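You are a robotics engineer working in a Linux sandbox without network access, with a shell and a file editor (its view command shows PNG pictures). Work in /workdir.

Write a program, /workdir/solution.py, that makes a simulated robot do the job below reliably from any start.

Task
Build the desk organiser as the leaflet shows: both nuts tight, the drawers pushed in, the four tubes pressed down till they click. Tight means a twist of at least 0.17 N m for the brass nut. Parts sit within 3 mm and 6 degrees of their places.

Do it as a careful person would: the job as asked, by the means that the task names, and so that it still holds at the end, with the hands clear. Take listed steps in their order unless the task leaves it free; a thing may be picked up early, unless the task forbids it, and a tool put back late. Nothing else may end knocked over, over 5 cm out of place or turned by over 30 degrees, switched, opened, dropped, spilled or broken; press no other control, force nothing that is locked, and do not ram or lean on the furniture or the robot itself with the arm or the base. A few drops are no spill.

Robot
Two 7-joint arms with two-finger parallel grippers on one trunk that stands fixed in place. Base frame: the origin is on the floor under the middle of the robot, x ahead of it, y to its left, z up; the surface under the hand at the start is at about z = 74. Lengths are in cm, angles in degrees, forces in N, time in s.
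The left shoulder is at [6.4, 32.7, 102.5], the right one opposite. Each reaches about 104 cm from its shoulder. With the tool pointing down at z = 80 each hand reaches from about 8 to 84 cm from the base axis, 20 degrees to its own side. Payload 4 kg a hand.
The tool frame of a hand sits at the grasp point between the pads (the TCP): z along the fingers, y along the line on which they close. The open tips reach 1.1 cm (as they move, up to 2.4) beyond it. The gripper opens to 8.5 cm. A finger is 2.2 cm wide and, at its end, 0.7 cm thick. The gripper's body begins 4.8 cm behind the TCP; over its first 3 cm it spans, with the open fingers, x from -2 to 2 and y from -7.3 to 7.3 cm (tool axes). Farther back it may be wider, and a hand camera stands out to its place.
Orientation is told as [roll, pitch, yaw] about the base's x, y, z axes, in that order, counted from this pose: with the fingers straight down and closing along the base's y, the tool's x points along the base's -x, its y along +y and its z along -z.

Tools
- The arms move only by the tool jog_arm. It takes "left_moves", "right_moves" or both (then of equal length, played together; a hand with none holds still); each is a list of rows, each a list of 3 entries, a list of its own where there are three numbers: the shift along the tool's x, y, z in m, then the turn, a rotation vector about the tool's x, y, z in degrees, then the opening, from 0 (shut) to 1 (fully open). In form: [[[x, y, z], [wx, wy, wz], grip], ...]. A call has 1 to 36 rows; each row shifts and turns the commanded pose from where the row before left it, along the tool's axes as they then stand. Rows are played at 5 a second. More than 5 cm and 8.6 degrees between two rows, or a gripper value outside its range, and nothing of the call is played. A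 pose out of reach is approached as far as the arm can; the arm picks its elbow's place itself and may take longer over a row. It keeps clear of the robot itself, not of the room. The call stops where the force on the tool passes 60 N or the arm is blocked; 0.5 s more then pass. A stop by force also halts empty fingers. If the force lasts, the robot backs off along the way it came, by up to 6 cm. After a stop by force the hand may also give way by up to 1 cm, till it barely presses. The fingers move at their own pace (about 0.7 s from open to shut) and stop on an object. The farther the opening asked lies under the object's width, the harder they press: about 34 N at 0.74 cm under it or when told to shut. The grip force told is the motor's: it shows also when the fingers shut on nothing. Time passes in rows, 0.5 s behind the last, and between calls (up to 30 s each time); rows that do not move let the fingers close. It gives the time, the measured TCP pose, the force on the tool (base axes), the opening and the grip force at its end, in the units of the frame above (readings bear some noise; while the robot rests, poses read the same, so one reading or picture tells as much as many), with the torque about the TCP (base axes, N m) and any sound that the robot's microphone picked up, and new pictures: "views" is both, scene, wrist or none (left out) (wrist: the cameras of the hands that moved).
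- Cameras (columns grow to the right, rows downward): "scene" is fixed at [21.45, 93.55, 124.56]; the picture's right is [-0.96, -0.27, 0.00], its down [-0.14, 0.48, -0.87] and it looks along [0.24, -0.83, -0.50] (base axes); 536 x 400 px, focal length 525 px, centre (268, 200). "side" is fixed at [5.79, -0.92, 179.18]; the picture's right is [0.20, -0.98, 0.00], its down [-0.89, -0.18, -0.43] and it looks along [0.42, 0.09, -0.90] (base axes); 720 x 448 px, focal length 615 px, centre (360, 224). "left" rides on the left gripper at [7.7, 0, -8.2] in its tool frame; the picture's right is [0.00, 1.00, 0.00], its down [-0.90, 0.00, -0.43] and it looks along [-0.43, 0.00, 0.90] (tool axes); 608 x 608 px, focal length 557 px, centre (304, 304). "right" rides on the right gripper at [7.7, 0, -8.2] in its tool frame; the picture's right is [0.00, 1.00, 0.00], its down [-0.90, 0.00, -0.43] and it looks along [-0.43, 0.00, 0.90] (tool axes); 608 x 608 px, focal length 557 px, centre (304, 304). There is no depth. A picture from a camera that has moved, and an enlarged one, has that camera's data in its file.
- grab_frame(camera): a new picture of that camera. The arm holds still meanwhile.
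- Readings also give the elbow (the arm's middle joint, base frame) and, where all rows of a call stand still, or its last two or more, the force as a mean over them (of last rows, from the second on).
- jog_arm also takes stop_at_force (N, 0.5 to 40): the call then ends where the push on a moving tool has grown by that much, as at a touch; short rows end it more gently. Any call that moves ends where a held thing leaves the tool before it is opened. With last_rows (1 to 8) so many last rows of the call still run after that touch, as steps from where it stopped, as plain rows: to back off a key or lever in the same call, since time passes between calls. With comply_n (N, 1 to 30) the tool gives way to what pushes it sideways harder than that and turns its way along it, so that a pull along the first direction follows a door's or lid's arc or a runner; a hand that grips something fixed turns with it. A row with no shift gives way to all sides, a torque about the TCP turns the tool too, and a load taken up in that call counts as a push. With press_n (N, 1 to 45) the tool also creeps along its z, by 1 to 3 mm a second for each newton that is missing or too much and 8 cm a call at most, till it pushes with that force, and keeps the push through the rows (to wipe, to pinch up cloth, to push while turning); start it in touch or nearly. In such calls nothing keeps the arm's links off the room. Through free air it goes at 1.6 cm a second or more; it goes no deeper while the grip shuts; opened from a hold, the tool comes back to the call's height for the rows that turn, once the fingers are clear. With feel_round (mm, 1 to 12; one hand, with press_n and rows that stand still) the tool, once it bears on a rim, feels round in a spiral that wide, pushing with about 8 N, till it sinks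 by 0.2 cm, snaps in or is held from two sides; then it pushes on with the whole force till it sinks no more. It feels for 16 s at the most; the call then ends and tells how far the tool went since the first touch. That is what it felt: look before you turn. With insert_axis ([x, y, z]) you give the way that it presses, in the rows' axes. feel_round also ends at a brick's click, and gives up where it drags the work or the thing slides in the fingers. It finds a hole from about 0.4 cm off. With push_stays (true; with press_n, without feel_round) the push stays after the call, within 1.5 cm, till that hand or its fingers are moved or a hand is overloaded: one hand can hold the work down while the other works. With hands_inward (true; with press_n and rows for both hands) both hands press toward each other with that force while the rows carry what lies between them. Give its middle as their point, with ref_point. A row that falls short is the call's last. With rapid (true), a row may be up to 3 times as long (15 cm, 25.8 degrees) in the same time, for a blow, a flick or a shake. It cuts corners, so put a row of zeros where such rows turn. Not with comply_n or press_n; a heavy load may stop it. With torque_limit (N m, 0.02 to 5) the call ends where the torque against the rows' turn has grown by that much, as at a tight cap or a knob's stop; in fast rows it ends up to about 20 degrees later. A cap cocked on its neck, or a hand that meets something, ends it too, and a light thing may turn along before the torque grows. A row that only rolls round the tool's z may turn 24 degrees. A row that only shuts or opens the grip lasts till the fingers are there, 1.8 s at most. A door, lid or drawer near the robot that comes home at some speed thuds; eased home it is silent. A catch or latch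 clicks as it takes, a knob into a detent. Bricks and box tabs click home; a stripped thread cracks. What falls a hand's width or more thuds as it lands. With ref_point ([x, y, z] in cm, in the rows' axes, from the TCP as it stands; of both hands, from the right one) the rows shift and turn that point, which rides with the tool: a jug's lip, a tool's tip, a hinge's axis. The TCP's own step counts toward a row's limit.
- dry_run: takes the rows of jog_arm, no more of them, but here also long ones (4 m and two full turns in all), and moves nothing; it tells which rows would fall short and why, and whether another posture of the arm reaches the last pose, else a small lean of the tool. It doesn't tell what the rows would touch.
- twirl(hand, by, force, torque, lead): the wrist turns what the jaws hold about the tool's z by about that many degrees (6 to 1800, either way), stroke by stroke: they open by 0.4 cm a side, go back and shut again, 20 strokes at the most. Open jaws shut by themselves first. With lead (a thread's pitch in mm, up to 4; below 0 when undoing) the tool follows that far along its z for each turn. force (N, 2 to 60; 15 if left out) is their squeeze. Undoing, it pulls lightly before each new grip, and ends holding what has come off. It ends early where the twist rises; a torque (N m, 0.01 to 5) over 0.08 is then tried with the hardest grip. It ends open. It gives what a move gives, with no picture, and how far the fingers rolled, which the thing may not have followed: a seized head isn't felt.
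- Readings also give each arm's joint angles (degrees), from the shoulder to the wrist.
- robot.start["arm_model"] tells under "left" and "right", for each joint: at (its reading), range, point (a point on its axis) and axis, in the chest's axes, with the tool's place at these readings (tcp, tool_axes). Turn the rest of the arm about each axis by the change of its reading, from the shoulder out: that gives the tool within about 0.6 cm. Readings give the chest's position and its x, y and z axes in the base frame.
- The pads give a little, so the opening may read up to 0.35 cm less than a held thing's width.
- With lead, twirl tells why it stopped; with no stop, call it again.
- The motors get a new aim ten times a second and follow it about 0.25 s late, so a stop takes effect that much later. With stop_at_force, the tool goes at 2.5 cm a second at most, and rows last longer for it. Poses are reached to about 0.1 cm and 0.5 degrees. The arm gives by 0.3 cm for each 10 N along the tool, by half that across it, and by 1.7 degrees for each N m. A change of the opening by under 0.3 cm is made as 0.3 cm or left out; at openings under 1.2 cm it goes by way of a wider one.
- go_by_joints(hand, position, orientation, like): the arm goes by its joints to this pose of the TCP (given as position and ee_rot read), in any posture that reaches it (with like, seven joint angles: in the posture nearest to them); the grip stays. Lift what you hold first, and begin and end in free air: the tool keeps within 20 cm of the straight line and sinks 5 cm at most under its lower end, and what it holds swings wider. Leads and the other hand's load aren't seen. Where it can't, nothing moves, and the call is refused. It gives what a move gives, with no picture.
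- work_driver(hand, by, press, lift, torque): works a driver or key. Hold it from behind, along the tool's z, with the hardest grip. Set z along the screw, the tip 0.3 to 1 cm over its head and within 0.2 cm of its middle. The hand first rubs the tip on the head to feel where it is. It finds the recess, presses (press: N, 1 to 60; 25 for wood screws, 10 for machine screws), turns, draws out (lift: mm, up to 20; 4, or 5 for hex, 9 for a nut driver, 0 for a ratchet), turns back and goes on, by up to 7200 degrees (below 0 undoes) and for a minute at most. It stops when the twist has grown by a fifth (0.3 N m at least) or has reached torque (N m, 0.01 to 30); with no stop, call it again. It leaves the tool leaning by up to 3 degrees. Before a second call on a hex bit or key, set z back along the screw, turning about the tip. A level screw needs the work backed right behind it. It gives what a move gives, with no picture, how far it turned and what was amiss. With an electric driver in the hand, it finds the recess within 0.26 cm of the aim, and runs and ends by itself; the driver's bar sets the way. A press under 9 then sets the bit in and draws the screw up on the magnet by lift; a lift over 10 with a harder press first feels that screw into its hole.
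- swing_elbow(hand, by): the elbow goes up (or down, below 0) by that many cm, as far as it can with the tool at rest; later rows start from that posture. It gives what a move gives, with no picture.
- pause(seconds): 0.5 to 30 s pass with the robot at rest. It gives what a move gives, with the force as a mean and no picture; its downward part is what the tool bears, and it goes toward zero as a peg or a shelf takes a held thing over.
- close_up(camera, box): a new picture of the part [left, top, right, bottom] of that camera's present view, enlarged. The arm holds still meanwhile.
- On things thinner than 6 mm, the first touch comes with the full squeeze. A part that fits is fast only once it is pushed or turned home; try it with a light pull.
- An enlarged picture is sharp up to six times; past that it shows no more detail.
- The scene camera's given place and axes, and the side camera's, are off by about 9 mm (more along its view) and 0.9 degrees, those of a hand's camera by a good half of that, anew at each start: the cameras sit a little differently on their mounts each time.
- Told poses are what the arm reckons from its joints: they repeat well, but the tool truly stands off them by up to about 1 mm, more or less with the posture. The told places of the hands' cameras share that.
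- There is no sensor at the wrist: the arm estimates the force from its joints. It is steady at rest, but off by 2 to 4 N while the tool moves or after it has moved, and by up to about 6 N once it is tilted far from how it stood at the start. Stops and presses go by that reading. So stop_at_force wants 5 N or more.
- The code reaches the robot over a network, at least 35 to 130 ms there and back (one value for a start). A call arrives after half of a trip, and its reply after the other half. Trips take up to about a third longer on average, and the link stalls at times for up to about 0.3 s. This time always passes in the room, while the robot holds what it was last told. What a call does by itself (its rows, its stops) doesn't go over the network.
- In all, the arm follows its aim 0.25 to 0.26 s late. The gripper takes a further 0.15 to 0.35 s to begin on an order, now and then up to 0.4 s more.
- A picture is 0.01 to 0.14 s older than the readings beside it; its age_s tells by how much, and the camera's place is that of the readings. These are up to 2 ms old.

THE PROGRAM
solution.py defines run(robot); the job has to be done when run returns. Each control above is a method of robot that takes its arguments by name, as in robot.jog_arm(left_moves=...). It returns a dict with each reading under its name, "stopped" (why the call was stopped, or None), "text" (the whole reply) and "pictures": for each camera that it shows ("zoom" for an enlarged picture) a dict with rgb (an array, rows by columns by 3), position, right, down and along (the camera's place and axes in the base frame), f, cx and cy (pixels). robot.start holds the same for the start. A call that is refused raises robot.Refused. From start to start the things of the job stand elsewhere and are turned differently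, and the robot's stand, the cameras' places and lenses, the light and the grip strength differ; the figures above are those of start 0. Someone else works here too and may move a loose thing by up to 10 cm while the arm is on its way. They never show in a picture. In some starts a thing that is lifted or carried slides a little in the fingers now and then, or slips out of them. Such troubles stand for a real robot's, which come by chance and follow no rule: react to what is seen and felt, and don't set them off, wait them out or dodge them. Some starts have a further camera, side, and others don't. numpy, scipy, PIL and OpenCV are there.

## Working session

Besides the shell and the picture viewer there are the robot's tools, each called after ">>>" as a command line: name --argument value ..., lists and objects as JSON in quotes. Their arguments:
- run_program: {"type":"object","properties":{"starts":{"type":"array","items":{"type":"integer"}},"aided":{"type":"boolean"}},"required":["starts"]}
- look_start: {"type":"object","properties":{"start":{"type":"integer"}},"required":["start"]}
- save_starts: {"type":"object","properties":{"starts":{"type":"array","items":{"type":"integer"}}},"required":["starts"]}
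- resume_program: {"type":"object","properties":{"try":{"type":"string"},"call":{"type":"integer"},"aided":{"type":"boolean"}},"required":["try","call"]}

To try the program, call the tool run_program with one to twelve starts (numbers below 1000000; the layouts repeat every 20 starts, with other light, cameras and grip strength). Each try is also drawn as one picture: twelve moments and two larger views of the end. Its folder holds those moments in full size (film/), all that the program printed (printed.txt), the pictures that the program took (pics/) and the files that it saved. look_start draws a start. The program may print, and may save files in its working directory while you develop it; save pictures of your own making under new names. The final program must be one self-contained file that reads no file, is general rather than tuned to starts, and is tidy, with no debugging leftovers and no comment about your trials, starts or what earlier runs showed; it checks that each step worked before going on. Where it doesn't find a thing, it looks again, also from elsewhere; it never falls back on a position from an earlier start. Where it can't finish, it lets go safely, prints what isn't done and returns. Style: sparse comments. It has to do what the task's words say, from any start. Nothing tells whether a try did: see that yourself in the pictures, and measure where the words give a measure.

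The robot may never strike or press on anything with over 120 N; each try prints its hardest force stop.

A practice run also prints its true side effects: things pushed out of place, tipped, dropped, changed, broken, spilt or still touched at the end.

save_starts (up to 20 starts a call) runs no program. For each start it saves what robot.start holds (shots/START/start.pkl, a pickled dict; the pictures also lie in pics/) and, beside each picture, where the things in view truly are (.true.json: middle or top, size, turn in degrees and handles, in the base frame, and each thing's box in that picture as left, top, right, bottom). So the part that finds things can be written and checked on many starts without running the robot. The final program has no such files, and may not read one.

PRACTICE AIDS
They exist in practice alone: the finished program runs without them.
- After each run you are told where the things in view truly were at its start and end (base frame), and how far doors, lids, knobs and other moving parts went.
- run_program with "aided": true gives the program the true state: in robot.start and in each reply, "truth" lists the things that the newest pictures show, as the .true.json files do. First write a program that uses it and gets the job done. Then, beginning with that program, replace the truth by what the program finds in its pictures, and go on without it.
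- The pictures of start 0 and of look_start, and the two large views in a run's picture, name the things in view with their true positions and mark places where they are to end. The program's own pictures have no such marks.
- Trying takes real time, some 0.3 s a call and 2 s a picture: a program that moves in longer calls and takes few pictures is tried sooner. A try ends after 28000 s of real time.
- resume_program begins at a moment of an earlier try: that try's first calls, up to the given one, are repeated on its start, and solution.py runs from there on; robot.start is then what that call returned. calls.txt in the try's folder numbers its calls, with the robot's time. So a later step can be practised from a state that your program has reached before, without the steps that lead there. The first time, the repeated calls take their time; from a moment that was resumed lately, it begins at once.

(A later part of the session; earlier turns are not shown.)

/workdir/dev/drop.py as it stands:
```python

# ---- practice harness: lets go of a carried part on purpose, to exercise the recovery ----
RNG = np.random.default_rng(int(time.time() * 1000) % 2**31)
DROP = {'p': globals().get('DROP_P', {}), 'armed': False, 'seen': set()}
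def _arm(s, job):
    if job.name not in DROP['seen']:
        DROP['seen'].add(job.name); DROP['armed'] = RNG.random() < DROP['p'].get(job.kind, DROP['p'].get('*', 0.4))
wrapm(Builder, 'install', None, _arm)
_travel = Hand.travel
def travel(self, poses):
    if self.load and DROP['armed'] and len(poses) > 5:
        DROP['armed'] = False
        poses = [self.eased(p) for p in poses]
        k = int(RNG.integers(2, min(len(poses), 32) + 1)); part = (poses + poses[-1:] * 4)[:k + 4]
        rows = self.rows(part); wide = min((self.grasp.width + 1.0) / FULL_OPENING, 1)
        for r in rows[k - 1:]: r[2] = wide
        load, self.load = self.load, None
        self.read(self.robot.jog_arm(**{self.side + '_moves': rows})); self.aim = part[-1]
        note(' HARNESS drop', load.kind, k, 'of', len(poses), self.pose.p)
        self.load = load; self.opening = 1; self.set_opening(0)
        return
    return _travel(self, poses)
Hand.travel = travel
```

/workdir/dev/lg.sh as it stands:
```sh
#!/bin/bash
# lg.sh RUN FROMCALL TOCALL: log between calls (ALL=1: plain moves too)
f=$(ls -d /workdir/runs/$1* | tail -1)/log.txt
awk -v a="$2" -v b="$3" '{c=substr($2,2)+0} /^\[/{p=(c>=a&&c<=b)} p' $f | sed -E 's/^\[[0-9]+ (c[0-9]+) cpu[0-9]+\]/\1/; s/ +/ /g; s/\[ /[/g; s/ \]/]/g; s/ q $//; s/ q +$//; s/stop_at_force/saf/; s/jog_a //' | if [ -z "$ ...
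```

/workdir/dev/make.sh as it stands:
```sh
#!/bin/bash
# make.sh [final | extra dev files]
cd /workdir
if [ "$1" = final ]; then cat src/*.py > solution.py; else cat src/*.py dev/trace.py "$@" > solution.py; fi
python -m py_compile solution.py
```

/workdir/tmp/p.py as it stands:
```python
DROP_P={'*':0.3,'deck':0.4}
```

>>> run_program --starts '[200,201,202,203,204,205,206,207,208,209]'

```text
start 200: the program ran to its end; ended at 1324 s after 547 calls; force stops 0; side effects: none; picture: runs/047_start200/film.png
truly, at the start (base frame, cm): organiser floor middle [55.6, 11.0, 77.6], turned -90.0 degrees; handled deck middle [40.0, 11.0, 77.9], turned -90.0 degrees; side wall middle [58.4, 46.8, 77.4], turned -95.0 degrees; side wall middle [57.9, 42.3, 77.4], turned -95.0 degrees; side wall middle [57.5, 37.8, 77.4], turned -95.0 degrees; little drawer middle [43.4, -11.0, 77.2], turned -88.0 degrees; little drawer middle [37.8, -25.2, 77.2], turned -9.0 degrees; forked cheek middle [46.9, 47.8, 77.1], turned -95.0 degrees; forked cheek middle [46.5, 43.4, 77.1], turned -95.0 degrees; tape reel middle [44.7, 34.5, 76.9], turned -95.0 degrees; note divider middle [56.9, 31.3, 78.6], turned -95.0 degrees; brass nut middle [40.9, 50.7, 76.0], turned -67.0 degrees; brass nut middle [39.2, 38.5, 76.0], turned -10.0 degrees; pencil tube middle [58.5, -19.3, 79.4], turned 92.0 degrees; pencil tube middle [58.0, -8.1, 79.4], turned 92.0 degrees; pencil tube middle [53.6, -33.9, 75.5], turned 149.0 degrees
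truly, at the end (base frame, cm): organiser floor middle [55.7, 11.0, 77.6], turned -90.0 degrees; handled deck middle [56.6, 11.0, 83.4], turned -90.0 degrees; side wall middle [56.6, 21.0, 77.4], turned -90.0 degrees; side wall middle [56.6, 11.0, 77.4], turned -90.0 degrees; side wall middle [56.6, 1.0, 77.4], turned -90.0 degrees; little drawer middle [55.4, 15.9, 77.2], turned -90.0 degrees; little drawer middle [55.4, 5.9, 77.2], turned -90.0 degrees; forked cheek middle [56.6, 5.3, 82.2], turned -90.0 degrees; forked cheek middle [56.6, 8.2, 82.2], turned -90.0 degrees; tape reel middle [56.5, 6.8, 83.5], turned -90.0 degrees; note divider middle [56.5, 2.7, 83.7], turned -90.0 degrees; brass nut middle [58.6, -0.9, 81.1], turned -17.0 degrees; brass nut middle [58.6, 22.9, 81.1], turned -58.0 degrees; pencil tube middle [59.2, 18.7, 84.5], turned 92.0 degrees; pencil tube middle [59.3, 14.0, 84.5], turned 123.0 degrees; pencil tube middle [53.8, 18.7, 83.0], turned 30.0 degrees
The organiser is built.

start 201: the program ran to its end; ended at 1346 s after 536 calls; force stops 0; side effects: none; picture: runs/047_start201/film.png
truly, at the start (base frame, cm): organiser floor middle [59.6, -0.5, 77.6], turned -92.0 degrees; handled deck middle [45.0, 1.0, 77.9], turned -90.0 degrees; side wall middle [61.2, 37.8, 77.4], turned -89.0 degrees; side wall middle [61.3, 33.3, 77.4], turned -89.0 degrees; side wall middle [61.4, 28.8, 77.4], turned -89.0 degrees; little drawer middle [46.0, -23.0, 77.2], turned -112.0 degrees; little drawer middle [54.2, -37.5, 77.2], turned -71.0 degrees; forked cheek middle [49.7, 37.6, 77.1], turned -89.0 degrees; forked cheek middle [49.8, 33.1, 77.1], turned -89.0 degrees; tape reel middle [49.1, 24.0, 76.9],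 turned -89.0 degrees; note divider middle [61.6, 22.3, 78.6], turned -89.0 degrees; brass nut middle [43.6, 40.1, 76.0], turned 16.0 degrees; brass nut middle [45.7, 29.5, 76.0], turned 168.0 degrees; pencil tube middle [65.2, -31.2, 79.4], turned 92.0 degrees; pencil tube middle [64.8, -20.0, 79.4], turned 92.0 degrees; pencil tube middle [65.0, -25.6, 77.9], turned 92.0 degrees
truly, at the end (base frame, cm): organiser floor middle [59.5, -0.7, 77.6], turned -91.0 degrees; handled deck middle [60.3, -0.7, 83.4], turned -91.0 degrees; side wall middle [60.6, 9.3, 77.4], turned -91.0 degrees; side wall middle [60.3, -0.7, 77.4], turned -92.0 degrees; side wall middle [60.1, -10.7, 77.4], turned -91.0 degrees; little drawer middle [59.3, 4.4, 77.2], turned -91.0 degrees; little drawer middle [59.1, -5.6, 77.2], turned -91.0 degrees; forked cheek middle [60.2, -6.3, 82.2], turned -91.0 degrees; forked cheek middle [60.3, -3.5, 82.2], turned -91.0 degrees; tape reel middle [60.2, -5.0, 83.5], turned -92.0 degrees; note divider middle [60.1, -8.9, 83.7], turned -91.0 degrees; brass nut middle [62.0, -12.7, 81.1], turned -140.0 degrees; brass nut middle [62.6, 11.1, 81.1], turned 9.0 degrees; pencil tube middle [63.2, 6.9, 84.5], turned 136.0 degrees; pencil tube middle [63.1, 2.2, 84.5], turned 121.0 degrees; pencil tube middle [57.8, 7.0, 83.0], turned 90.0 degrees
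The organiser is built.

start 202: the program ran to its end; ended at 1305 s after 531 calls; force stops 0; side effects: none; picture: runs/047_start202/film.png
truly, at the start (base frame, cm): organiser floor middle [65.6, 1.0, 77.6], turned -90.0 degrees; handled deck middle [50.0, 1.0, 77.9], turned -90.0 degrees; side wall middle [66.3, 37.2, 77.4], turned -87.0 degrees; side wall middle [66.5, 32.7, 77.4], turned -87.0 degrees; side wall middle [66.8, 28.3, 77.4], turned -87.0 degrees; little drawer middle [55.2, -22.9, 77.2], turned -86.0 degrees; little drawer middle [52.4, -38.3, 77.2], turned 106.0 degrees; forked cheek middle [54.8, 36.7, 77.1], turned -87.0 degrees; forked cheek middle [55.1, 32.2, 77.1], turned -87.0 degrees; tape reel middle [54.5, 23.1, 76.9], turned -87.0 degrees; note divider middle [67.1, 21.8, 78.6], turned -87.0 degrees; brass nut middle [48.8, 37.0, 76.0], turned 84.0 degrees; brass nut middle [47.7, 29.3, 76.0], turned 93.0 degrees; pencil tube middle [70.4, -30.8, 79.4], turned 94.0 degrees; pencil tube middle [69.7, -19.6, 79.4], turned 94.0 degrees; pencil tube middle [70.1, -25.2, 77.9], turned 94.0 degrees
truly, at the end (base frame, cm): organiser floor middle [65.4, 0.8, 77.6], turned -89.0 degrees; handled deck middle [66.3, 0.8, 83.4], turned -89.0 degrees; side wall middle [66.1, 10.8, 77.4], turned -89.0 degrees; side wall middle [66.3, 0.8, 77.4], turned -89.0 degrees; side wall middle [66.4, -9.2, 77.4], turned -89.0 degrees; little drawer middle [65.0, 5.8, 77.2], turned -89.0 degrees; little drawer middle [65.2, -4.2, 77.2], turned -89.0 degrees; forked cheek middle [66.4, -4.8, 82.2], turned -89.0 degrees; forked cheek middle [66.3, -2.0, 82.2], turned -89.0 degrees; tape reel middle [66.3, -3.4, 83.5],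 turned -89.0 degrees; note divider middle [66.4, -7.4, 83.7], turned -89.0 degrees; brass nut middle [68.4, -11.0, 81.1], turned 132.0 degrees; brass nut middle [68.1, 12.7, 81.1], turned 49.0 degrees; pencil tube middle [68.8, 8.6, 84.5], turned 140.0 degrees; pencil tube middle [68.9, 3.9, 84.5], turned 125.0 degrees; pencil tube middle [63.4, 8.5, 83.0], turned 65.0 degrees
The organiser is built.

start 203: the program ran to its end; ended at 1446 s after 574 calls; force stops 0; side effects: none; picture: runs/047_start203/film.png
truly, at the start (base frame, cm): organiser floor middle [60.7, 1.0, 77.6], turned -90.0 degrees; handled deck middle [45.0, 1.0, 77.9], turned -90.0 degrees; side wall middle [61.9, 36.8, 77.4], turned -97.0 degrees; side wall middle [61.3, 32.3, 77.4], turned -97.0 degrees; side wall middle [60.8, 27.9, 77.4], turned -97.0 degrees; little drawer middle [42.2, -23.7, 77.2], turned -116.0 degrees; little drawer middle [54.3, -37.3, 77.2], turned -37.0 degrees; forked cheek middle [50.5, 38.2, 77.1], turned -97.0 degrees; forked cheek middle [49.9, 33.7, 77.1], turned -97.0 degrees; tape reel middle [47.8, 24.9, 76.9], turned -97.0 degrees; note divider middle [60.0, 21.4, 78.6], turned -97.0 degrees; brass nut middle [44.7, 34.6, 76.0], turned -154.0 degrees; brass nut middle [43.0, 29.9, 76.0], turned -109.0 degrees; pencil tube middle [75.9, -29.6, 75.5], turned 96.0 degrees; pencil tube middle [62.3, -19.4, 79.4], turned 97.0 degrees; pencil tube middle [63.0, -25.0, 77.9], turned 97.0 degrees
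truly, at the end (base frame, cm): organiser floor middle [60.5, 0.8, 77.6], turned -89.0 degrees; handled deck middle [61.4, 0.9, 83.4], turned -89.0 degrees; side wall middle [61.3, 10.8, 77.4], turned -89.0 degrees; side wall middle [61.4, 0.8, 77.4], turned -90.0 degrees; side wall middle [61.5, -9.1, 77.4], turned -89.0 degrees; little drawer middle [60.2, 5.8, 77.2], turned -90.0 degrees; little drawer middle [60.3, -4.3, 77.2], turned -89.0 degrees; forked cheek middle [61.5, -4.7, 82.2], turned -89.0 degrees; forked cheek middle [61.4, -1.9, 82.2], turned -90.0 degrees; tape reel middle [61.4, -3.3, 83.5], turned -89.0 degrees; note divider middle [61.5, -7.3, 83.7], turned -89.0 degrees; brass nut middle [63.5, -11.0, 81.1], turned -152.0 degrees; brass nut middle [63.3, 12.8, 81.1], turned 78.0 degrees; pencil tube middle [64.0, 8.6, 84.5], turned 36.0 degrees; pencil tube middle [64.1, 3.9, 84.5], turned 128.0 degrees; pencil tube middle [58.6, 8.5, 83.0], turned 97.0 degrees
The organiser is built.

start 204: the program ran to its end; ended at 1539 s after 637 calls; force stops 0; side effects: none; picture: runs/047_start204/film.png
truly, at the start (base frame, cm): organiser floor middle [55.3, 12.4, 77.6], turned -94.0 degrees; handled deck middle [40.0, 11.0, 77.9], turned -90.0 degrees; side wall middle [57.8, 48.3, 77.4], turned -89.0 degrees; side wall middle [57.9, 43.8, 77.4], turned -89.0 degrees; side wall middle [58.0, 39.3, 77.4], turned -89.0 degrees; little drawer middle [44.3, -11.4, 77.2], turned -90.0 degrees; little drawer middle [46.1, -30.1, 77.1], turned 26.0 degrees; forked cheek middle [46.3, 48.0, 77.1], turned -89.0 degrees; forked cheek middle [46.4, 43.5, 77.1], turned -89.0 degrees; tape reel middle [45.6, 34.5, 76.9],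 turned -89.0 degrees; note divider middle [58.1, 32.8, 78.6], turned -89.0 degrees; brass nut middle [40.2, 48.1, 76.0], turned 108.0 degrees; brass nut middle [39.0, 40.9, 76.0], turned 91.0 degrees; pencil tube middle [59.0, -20.3, 79.4], turned 90.0 degrees; pencil tube middle [59.0, -9.1, 79.4], turned 90.0 degrees; pencil tube middle [59.0, -14.7, 77.9], turned 90.0 degrees
truly, at the end (base frame, cm): organiser floor middle [55.4, 12.5, 77.6], turned -94.0 degrees; handled deck middle [56.3, 12.5, 83.4], turned -93.0 degrees; side wall middle [56.9, 22.4, 77.4], turned -94.0 degrees; side wall middle [56.3, 12.4, 77.4], turned -94.0 degrees; side wall middle [55.6, 2.5, 77.4], turned -94.0 degrees; little drawer middle [55.4, 17.6, 77.2], turned -94.0 degrees; little drawer middle [54.8, 7.5, 77.2], turned -94.0 degrees; forked cheek middle [56.0, 6.8, 82.2], turned -93.0 degrees; forked cheek middle [56.1, 9.7, 82.2], turned -93.0 degrees; tape reel middle [56.1, 8.2, 83.5], turned -93.0 degrees; note divider middle [55.8, 4.2, 83.7], turned -93.0 degrees; brass nut middle [57.5, 0.4, 81.1], turned 151.0 degrees; brass nut middle [59.0, 24.2, 81.1], turned 28.0 degrees; pencil tube middle [59.4, 20.0, 84.5], turned 86.0 degrees; pencil tube middle [59.1, 15.3, 84.5], turned 116.0 degrees; pencil tube middle [54.0, 20.3, 83.0], turned 101.0 degrees
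The organiser is built.

start 205: the program ran to its end; ended at 1555 s after 623 calls; force stops 0; side effects: none; picture: runs/047_start205/film.png
truly, at the start (base frame, cm): organiser floor middle [64.8, 0.8, 77.6], turned -88.0 degrees; handled deck middle [49.3, 0.9, 77.9], turned -95.0 degrees; side wall middle [66.5, 37.3, 77.4], turned -93.0 degrees; side wall middle [66.3, 32.8, 77.4], turned -93.0 degrees; side wall middle [66.1, 28.3, 77.4], turned -93.0 degrees; little drawer middle [54.3, -21.4, 77.2], turned -90.0 degrees; little drawer middle [54.3, -33.6, 77.2], turned -90.0 degrees; forked cheek middle [55.0, 37.8, 77.1], turned -93.0 degrees; forked cheek middle [54.8, 33.3, 77.1], turned -93.0 degrees; tape reel middle [53.4, 24.4, 76.9], turned -93.0 degrees; note divider middle [65.8, 21.8, 78.6], turned -93.0 degrees; brass nut middle [47.5, 37.1, 76.0], turned 87.0 degrees; brass nut middle [48.2, 41.0, 76.0], turned -13.0 degrees; pencil tube middle [69.0, -30.3, 79.4], turned 90.0 degrees; pencil tube middle [69.0, -19.1, 79.4], turned 90.0 degrees; pencil tube middle [54.0, -43.4, 75.5], turned 177.0 degrees
truly, at the end (base frame, cm): organiser floor middle [64.9, 0.7, 77.6], turned -89.0 degrees; handled deck middle [65.7, 0.7, 83.4], turned -88.0 degrees; side wall middle [65.5, 10.7, 77.4], turned -89.0 degrees; side wall middle [65.7, 0.7, 77.4], turned -89.0 degrees; side wall middle [66.0, -9.3, 77.4], turned -89.0 degrees; little drawer middle [64.5, 5.7, 77.2], turned -89.0 degrees; little drawer middle [64.7, -4.3, 77.2], turned -89.0 degrees; forked cheek middle [65.9, -4.9, 82.2], turned -88.0 degrees; forked cheek middle [65.8, -2.1, 82.2], turned -89.0 degrees; tape reel middle [65.9, -3.5, 83.5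], turned -89.0 degrees; note divider middle [65.9, -7.5, 83.7], turned -88.0 degrees; brass nut middle [67.4, 12.6, 81.1], turned -120.0 degrees; brass nut middle [68.0, -11.1, 81.1], turned 33.0 degrees; pencil tube middle [68.2, 8.5, 84.5], turned 137.0 degrees; pencil tube middle [68.3, 3.8, 84.5], turned 122.0 degrees; pencil tube middle [62.8, 8.3, 83.0], turned 33.0 degrees
The organiser is built.

start 206: the program ran to its end; ended at 1708 s after 666 calls; force stops 0; side effects: none; picture: runs/047_start206/film.png
truly, at the start (base frame, cm): organiser floor middle [51.4, -8.5, 77.6], turned -97.0 degrees; handled deck middle [34.9, -7.5, 77.9], turned -90.0 degrees; side wall middle [51.5, 28.0, 77.4], turned -90.0 degrees; side wall middle [51.5, 23.5, 77.4], turned -90.0 degrees; side wall middle [51.5, 19.0, 77.4], turned -90.0 degrees; little drawer middle [42.2, -31.8, 77.2], turned 100.0 degrees; little drawer middle [37.2, -47.5, 77.2], turned 19.0 degrees; forked cheek middle [40.0, 28.0, 77.1], turned -90.0 degrees; forked cheek middle [40.0, 23.5, 77.1], turned -90.0 degrees; tape reel middle [39.0, 14.5, 76.9], turned -90.0 degrees; note divider middle [51.5, 12.5, 78.6], turned -90.0 degrees; brass nut middle [35.1, 30.1, 76.0], turned 9.0 degrees; brass nut middle [50.4, 32.2, 75.3], turned -179.0 degrees; pencil tube middle [54.0, -40.3, 79.4], turned 90.0 degrees; pencil tube middle [54.0, -29.1, 79.4], turned 90.0 degrees; pencil tube middle [52.7, -52.8, 75.5], turned 89.0 degrees
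truly, at the end (base frame, cm): organiser floor middle [51.4, -8.4, 77.6], turned -97.0 degrees; handled deck middle [52.2, -8.4, 83.4], turned -97.0 degrees; side wall middle [53.5, 1.5, 77.4], turned -97.0 degrees; side wall middle [52.2, -8.4, 77.4], turned -97.0 degrees; side wall middle [51.0, -18.4, 77.4], turned -97.0 degrees; little drawer middle [51.7, -3.4, 77.2], turned -97.0 degrees; little drawer middle [50.5, -13.3, 77.2], turned -97.0 degrees; forked cheek middle [51.6, -14.0, 82.2], turned -97.0 degrees; forked cheek middle [51.9, -11.2, 82.2], turned -97.0 degrees; tape reel middle [51.8, -12.6, 83.5], turned -97.0 degrees; note divider middle [51.3, -16.5, 83.7], turned -97.0 degrees; brass nut middle [55.7, 3.1, 81.1], turned -168.0 degrees; brass nut middle [52.8, -20.5, 81.1], turned -78.0 degrees; pencil tube middle [55.8, -1.1, 84.5], turned 113.0 degrees; pencil tube middle [55.3, -5.8, 84.5], turned 113.0 degrees; pencil tube middle [50.5, -0.5, 83.0], turned 124.0 degrees
The organiser is built.

start 207: the program ran to its end; ended at 1524 s after 609 calls; force stops 0; side effects: none; picture: runs/047_start207/film.png
truly, at the start (base frame, cm): organiser floor middle [59.9, -2.4, 77.6], turned -90.0 degrees; handled deck middle [45.8, -2.7, 77.9], turned -93.0 degrees; side wall middle [64.4, 32.7, 77.4], turned -90.0 degrees; side wall middle [64.3, 28.2, 77.4], turned -90.0 degrees; side wall middle [64.3, 23.7, 77.4], turned -90.0 degrees; little drawer middle [49.3, -26.4, 77.2], turned -90.0 degrees; little drawer middle [47.1, -39.8, 77.2], turned -15.0 degrees; forked cheek middle [52.9, 32.8, 77.1], turned -90.0 degrees; forked cheek middle [52.8, 28.3, 77.1], turned -90.0 degrees; tape reel middle [51.8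, 19.3, 76.9], turned -90.0 degrees; note divider middle [64.3, 17.2, 78.6], turned -90.0 degrees; brass nut middle [54.1, 23.9, 76.0], turned 84.0 degrees; brass nut middle [45.1, 27.9, 76.0], turned -170.0 degrees; pencil tube middle [79.3, -37.8, 75.5], turned -74.0 degrees; pencil tube middle [64.0, -24.1, 79.4], turned 90.0 degrees; pencil tube middle [53.2, -49.6, 75.5], turned -19.0 degrees
truly, at the end (base frame, cm): organiser floor middle [60.0, -2.3, 77.6], turned -91.0 degrees; handled deck middle [60.9, -2.3, 83.4], turned -91.0 degrees; side wall middle [61.0, 7.7, 77.4], turned -91.0 degrees; side wall middle [60.9, -2.3, 77.4], turned -91.0 degrees; side wall middle [60.8, -12.3, 77.4], turned -91.0 degrees; little drawer middle [59.8, 2.7, 77.2], turned -91.0 degrees; little drawer middle [59.6, -7.3, 77.2], turned -91.0 degrees; forked cheek middle [60.8, -7.9, 82.2], turned -91.0 degrees; forked cheek middle [60.9, -5.1, 82.2], turned -91.0 degrees; tape reel middle [60.9, -6.5, 83.5], turned -91.0 degrees; note divider middle [60.8, -10.5, 83.7], turned -91.0 degrees; brass nut middle [63.0, 9.6, 81.1], turned -88.0 degrees; brass nut middle [62.7, -14.2, 81.1], turned -131.0 degrees; pencil tube middle [63.7, 5.4, 84.5], turned 118.0 degrees; pencil tube middle [63.6, 0.7, 84.5], turned 119.0 degrees; pencil tube middle [58.3, 5.4, 83.0], turned 139.0 degrees
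The organiser is built.

start 208: the program ran to its end; ended at 1296 s after 528 calls; force stops 0; side effects: none; picture: runs/047_start208/film.png
truly, at the start (base frame, cm): organiser floor middle [66.4, 12.4, 77.6], turned -89.0 degrees; handled deck middle [50.0, 11.0, 77.9], turned -90.0 degrees; side wall middle [69.1, 47.7, 77.4], turned -90.0 degrees; side wall middle [69.1, 43.2, 77.4], turned -90.0 degrees; side wall middle [69.1, 38.7, 77.4], turned -90.0 degrees; little drawer middle [54.6, -10.8, 77.2], turned -94.0 degrees; little drawer middle [51.0, -26.2, 77.2], turned -115.0 degrees; forked cheek middle [57.6, 47.6, 77.1], turned -90.0 degrees; forked cheek middle [57.6, 43.1, 77.1], turned -90.0 degrees; tape reel middle [56.6, 34.1, 76.9], turned -90.0 degrees; note divider middle [69.1, 32.2, 78.6], turned -90.0 degrees; brass nut middle [59.5, 39.0, 76.0], turned -140.0 degrees; brass nut middle [52.0, 42.0, 76.0], turned 60.0 degrees; pencil tube middle [68.7, -20.6, 79.4], turned 86.0 degrees; pencil tube middle [69.4, -9.4, 79.4], turned 86.0 degrees; pencil tube middle [69.1, -15.0, 77.9], turned 86.0 degrees
truly, at the end (base frame, cm): organiser floor middle [66.4, 12.5, 77.6], turned -89.0 degrees; handled deck middle [67.3, 12.5, 83.4], turned -89.0 degrees; side wall middle [67.1, 22.5, 77.4], turned -89.0 degrees; side wall middle [67.3, 12.5, 77.4], turned -89.0 degrees; side wall middle [67.4, 2.5, 77.4], turned -89.0 degrees; little drawer middle [66.1, 17.6, 77.2], turned -89.0 degrees; little drawer middle [66.2, 7.6, 77.2], turned -89.0 degrees; forked cheek middle [67.4, 6.9, 82.2], turned -89.0 degrees; forked cheek middle [67.3, 9.7, 82.2], turned -89.0 degrees; tape reel middle [67.4, 8.3, 83.5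], turned -89.0 degrees; note divider middle [67.4, 4.3, 83.7], turned -89.0 degrees; brass nut middle [69.1, 24.5, 81.1], turned -157.0 degrees; brass nut middle [69.4, 0.7, 81.1], turned 110.0 degrees; pencil tube middle [69.9, 20.3, 84.5], turned 72.0 degrees; pencil tube middle [70.0, 15.6, 84.5], turned 43.0 degrees; pencil tube middle [64.5, 20.2, 83.0], turned 73.0 degrees
The organiser is built.

start 209: the program ran to its end; ended at 1482 s after 585 calls; force stops 0; side effects: none; picture: runs/047_start209/film.png
truly, at the start (base frame, cm): organiser floor middle [45.7, 1.0, 77.6], turned -90.0 degrees; handled deck middle [31.5, 1.0, 77.9], turned -89.0 degrees; side wall middle [47.0, 37.3, 77.4], turned -89.0 degrees; side wall middle [47.1, 32.8, 77.4], turned -89.0 degrees; side wall middle [47.2, 28.3, 77.4], turned -89.0 degrees; little drawer middle [35.1, -20.9, 77.2], turned -89.0 degrees; little drawer middle [39.7, -33.2, 77.2], turned 85.0 degrees; forked cheek middle [35.5, 37.1, 77.1], turned -89.0 degrees; forked cheek middle [35.6, 32.6, 77.1], turned -89.0 degrees; tape reel middle [34.8, 23.5, 76.9], turned -89.0 degrees; note divider middle [47.4, 21.9, 78.6], turned -89.0 degrees; brass nut middle [32.7, 28.2, 76.0], turned 103.0 degrees; brass nut middle [28.7, 34.7, 76.0], turned -115.0 degrees; pencil tube middle [50.0, -29.5, 79.4], turned 91.0 degrees; pencil tube middle [49.8, -18.3, 79.4], turned 91.0 degrees; pencil tube middle [34.3, -43.6, 75.5], turned 126.0 degrees
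truly, at the end (base frame, cm): organiser floor middle [45.7, 1.0, 77.6], turned -90.0 degrees; handled deck middle [46.6, 1.0, 83.4], turned -90.0 degrees; side wall middle [46.6, 11.0, 77.4], turned -90.0 degrees; side wall middle [46.6, 1.0, 77.4], turned -90.0 degrees; side wall middle [46.6, -9.0, 77.4], turned -90.0 degrees; little drawer middle [45.4, 6.0, 77.2], turned -90.0 degrees; little drawer middle [45.4, -4.0, 77.2], turned -90.0 degrees; forked cheek middle [46.6, -4.6, 82.2], turned -90.0 degrees; forked cheek middle [46.6, -1.8, 82.2], turned -90.0 degrees; tape reel middle [46.5, -3.2, 83.5], turned -89.0 degrees; note divider middle [46.6, -7.2, 83.7], turned -90.0 degrees; brass nut middle [48.6, 12.9, 81.1], turned 58.0 degrees; brass nut middle [48.5, -10.9, 81.1], turned -67.0 degrees; pencil tube middle [49.3, 8.7, 84.5], turned 61.0 degrees; pencil tube middle [49.3, 4.0, 84.5], turned 121.0 degrees; pencil tube middle [43.9, 8.7, 83.0], turned 31.0 degrees
The organiser is built.
```

```bash
cd /workdir && for d in runs/047_*; do echo "$(basename $d): $(grep PRINT $d/log.txt | sed 's/.*PRINT//' | grep -v 'is built' | tr '\n' ';' | cut -c1-300)"; done
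```

```text
047_start200: 
047_start201: 
047_start202: 
047_start203: 
047_start204:  right wall: the wall slipped out of the fingers; left drawer: the drawer is not where it was; outer cheek: the cheek does not go into its place;
047_start205:  right drawer: the drawer is not where it was;
047_start206: 
047_start207: 
047_start208: 
047_start209: 
```

View /workdir/runs/047_start207/film.png

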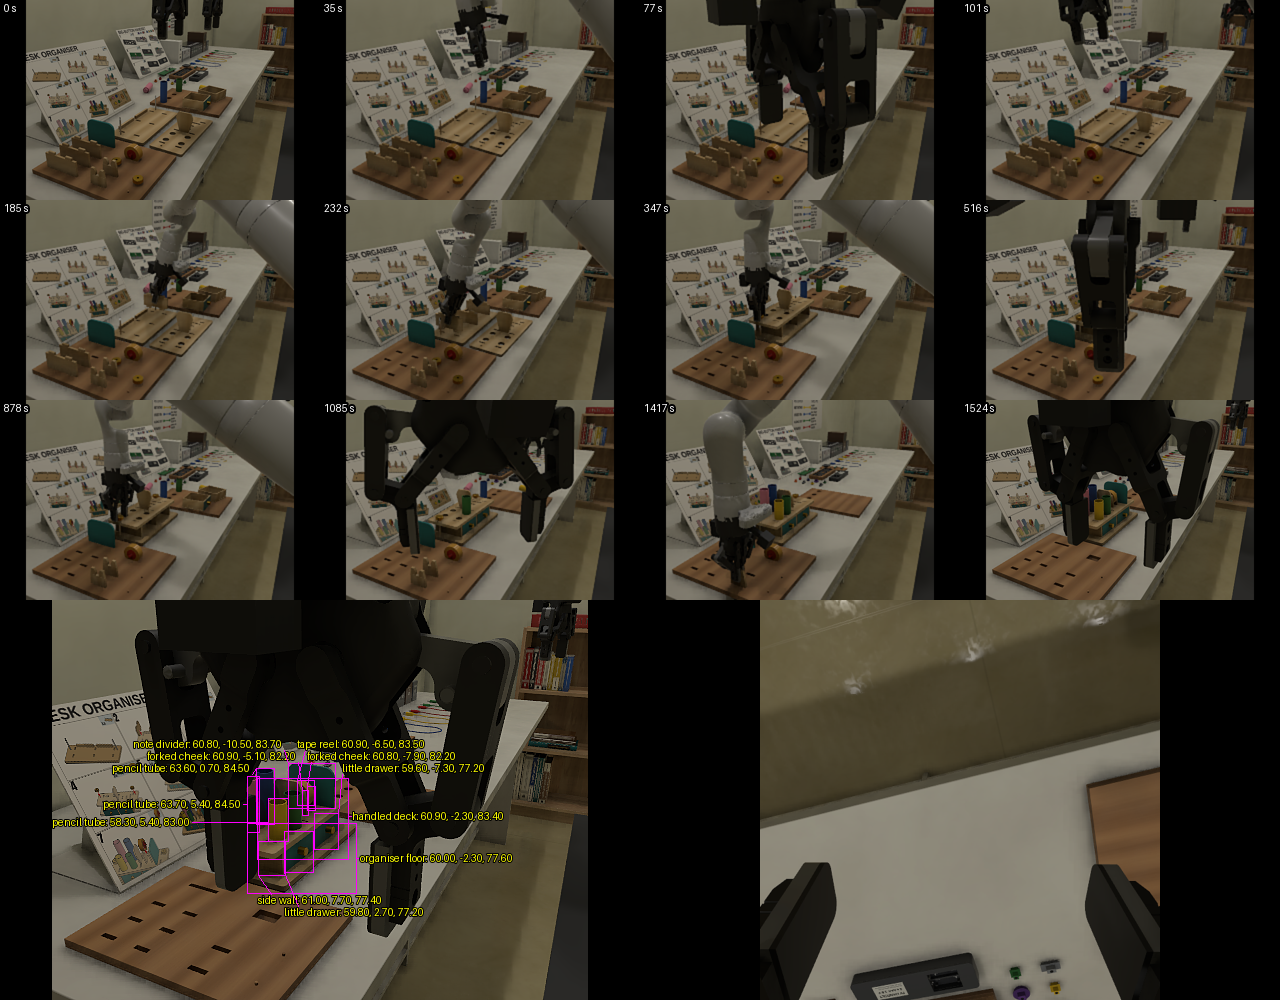

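```bash
cd /workdir && W=130 dev/lg.sh 047_start204 60 640 | grep "PRINT\|find \|SETD\|DRAG\|PASS\|SLID" | head -30; dev/make.sh tmp/p.py dev/drop.py
```

```text
c62 FIT 2 find divider [9, 10, 11, 12] [58.06 32.86 75.38] y0.9 t0.2 q0.95 s0.95 c0.96 n438 
c62 FIT 3 find reel [9, 10, 11, 12] [45.57 34.63 76.94] y-0.2 t0.2 q0.68 s0.95 c0.66 n258 
c62 FIT 4 find drawer [9, 10, 11, 12] [45.02 -11.34 75.31] y0.1 t0.3 q0.96 s0.96 c0.94 n899 
c62 FIT 5 find drawer [9, 10, 11, 12] [46.1 -29.8 74.01] y114.9 t0.4 q0.62 s0.64 c0.88 n710 
c62 FIT 6 find wall [9, 10, 11, 12] [57.81 48.31 75.39] y1.0 t0.1 q0.88 s0.88 c0.93 n559 
c62 FIT 7 find wall [9, 10, 11, 12] [57.9 43.81 75.38] y1.0 t0.1 q0.87 s0.88 c0.96 n555 
c62 FIT 8 find wall [9, 10, 11, 12] [57.97 39.33 75.36] y0.9 t0.2 q0.80 s0.80 c0.96 n550 
c62 FIT 9 find cheek [9, 10, 11, 12] [46.43 43.6 75.35] y1.0 t0.1 q0.95 s0.96 c0.94 n485 
c62 FIT 10 find cheek [9, 10, 11, 12] [46.35 48.09 75.35] y1.0 t0.0 q0.93 s0.94 c0.95 n389 
c62 FIT 11 find blue [9, 10, 11, 12] [59.02 -9.01 75.29] y0.0 t0.3 q0.91 s0.92 c0.97 n354 
c62 FIT 12 find pink [9, 10, 11, 12] [59.01 -20.24 75.29] y-0.0 t0.1 q0.95 s0.96 c0.97 n352 
c62 FIT 13 find green [9, 10, 11, 12] [59.02 -25.84 75.29] y0.0 t0.2 q0.81 s0.93 c0.79 n303 
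c62 FIT 14 find yellow [9, 10, 11, 12] [59.01 -14.63 75.3] y-0.0 t0.2 q0.97 s0.98 c0.97 n305 
c62 FIT 15 find nut [9, 10, 11, 12] [38.99 40.97 75.34] y-0.0 t0.1 q0.85 s0.86 c0.93 n283 
c62 FIT 16 find nut [9, 10, 11, 12] [40.26 48.17 75.34] y0.0 t0.1 q0.83 s0.84 c0.92 n276 
c77 PRINT right wall: the wall slipped out of the fingers
c88 FIT 19 find wall [15, 16] [57.66 16.58 76.49] y-10.4 t93.8 q0.87 s0.88 c0.99 n491 
c99 FIT 20 find wall [17, 18, 19] [56.9 12.43 76.31] y169.4 t89.2 q0.87 s0.87 c0.99 n843 
c109 PASS left tool [40. 7.36 92.36] yaw 14 tilt 45 pt [0. 0. 2.1] w 4.2 cost 0.00 -> right tool [37.1 3.76 93.24] yaw 0 tilt 45 p
c316 FIT 80 find drawer [57] [47.53 -14.87 75.32] y0.8 t0.3 q0.81 s0.82 c0.91 n198 
c331 FIT 81 find drawer [58, 59] [49.34 -17.36 75.38] y-1.7 t0.1 q0.96 s0.96 c0.98 n926 
c342 FIT 82 find drawer [60, 61, 62] [49.37 -17.38 75.3] y-1.7 t0.3 q0.93 s0.94 c0.98 n1431 
c342 FIT 84 find drawer [60, 61, 62] [45.83 -29.09 75.27] y116.7 t11.9 q0.94 s0.95 c0.97 n1060 
c342 PRINT left drawer: the drawer is not where it was
c351 FIT 87 find drawer [64] [49.34 -17.42 75.37] y-1.8 t0.2 q0.80 s0.84 c0.87 n254 
c393 FIT 105 find drawer [72, 73] [45.83 -29.1 75.35] y116.8 t11.9 q0.93 s0.93 c0.94 n879 
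c410 FIT 109 SLID drawer [76] [44.11 8.25 80.01] y-3.2 t4.4 q0.86 s0.87 c0.93 n439 d[-0.15 0.03 -0.36 -0.11 4.38 0.06]
c567 PRINT outer cheek: the cheek does not go into its place
c578 FIT 163 SLID cheek [107] [55.83 6.88 81.93] y-3.4 t1.3 q0.87 s0.88 c0.97 n206 d[-0.09 -0.01 -0.46 -0.02 -1.51 -0.01]
c600 FIT 168 SLID divider [111] [55.74 4.27 81.39] y-3.4 t3.1 q0.94 s0.98 c0.94 n91 d[-0.05 0.02 -1.79 0.12 3.04 -0.13]
```

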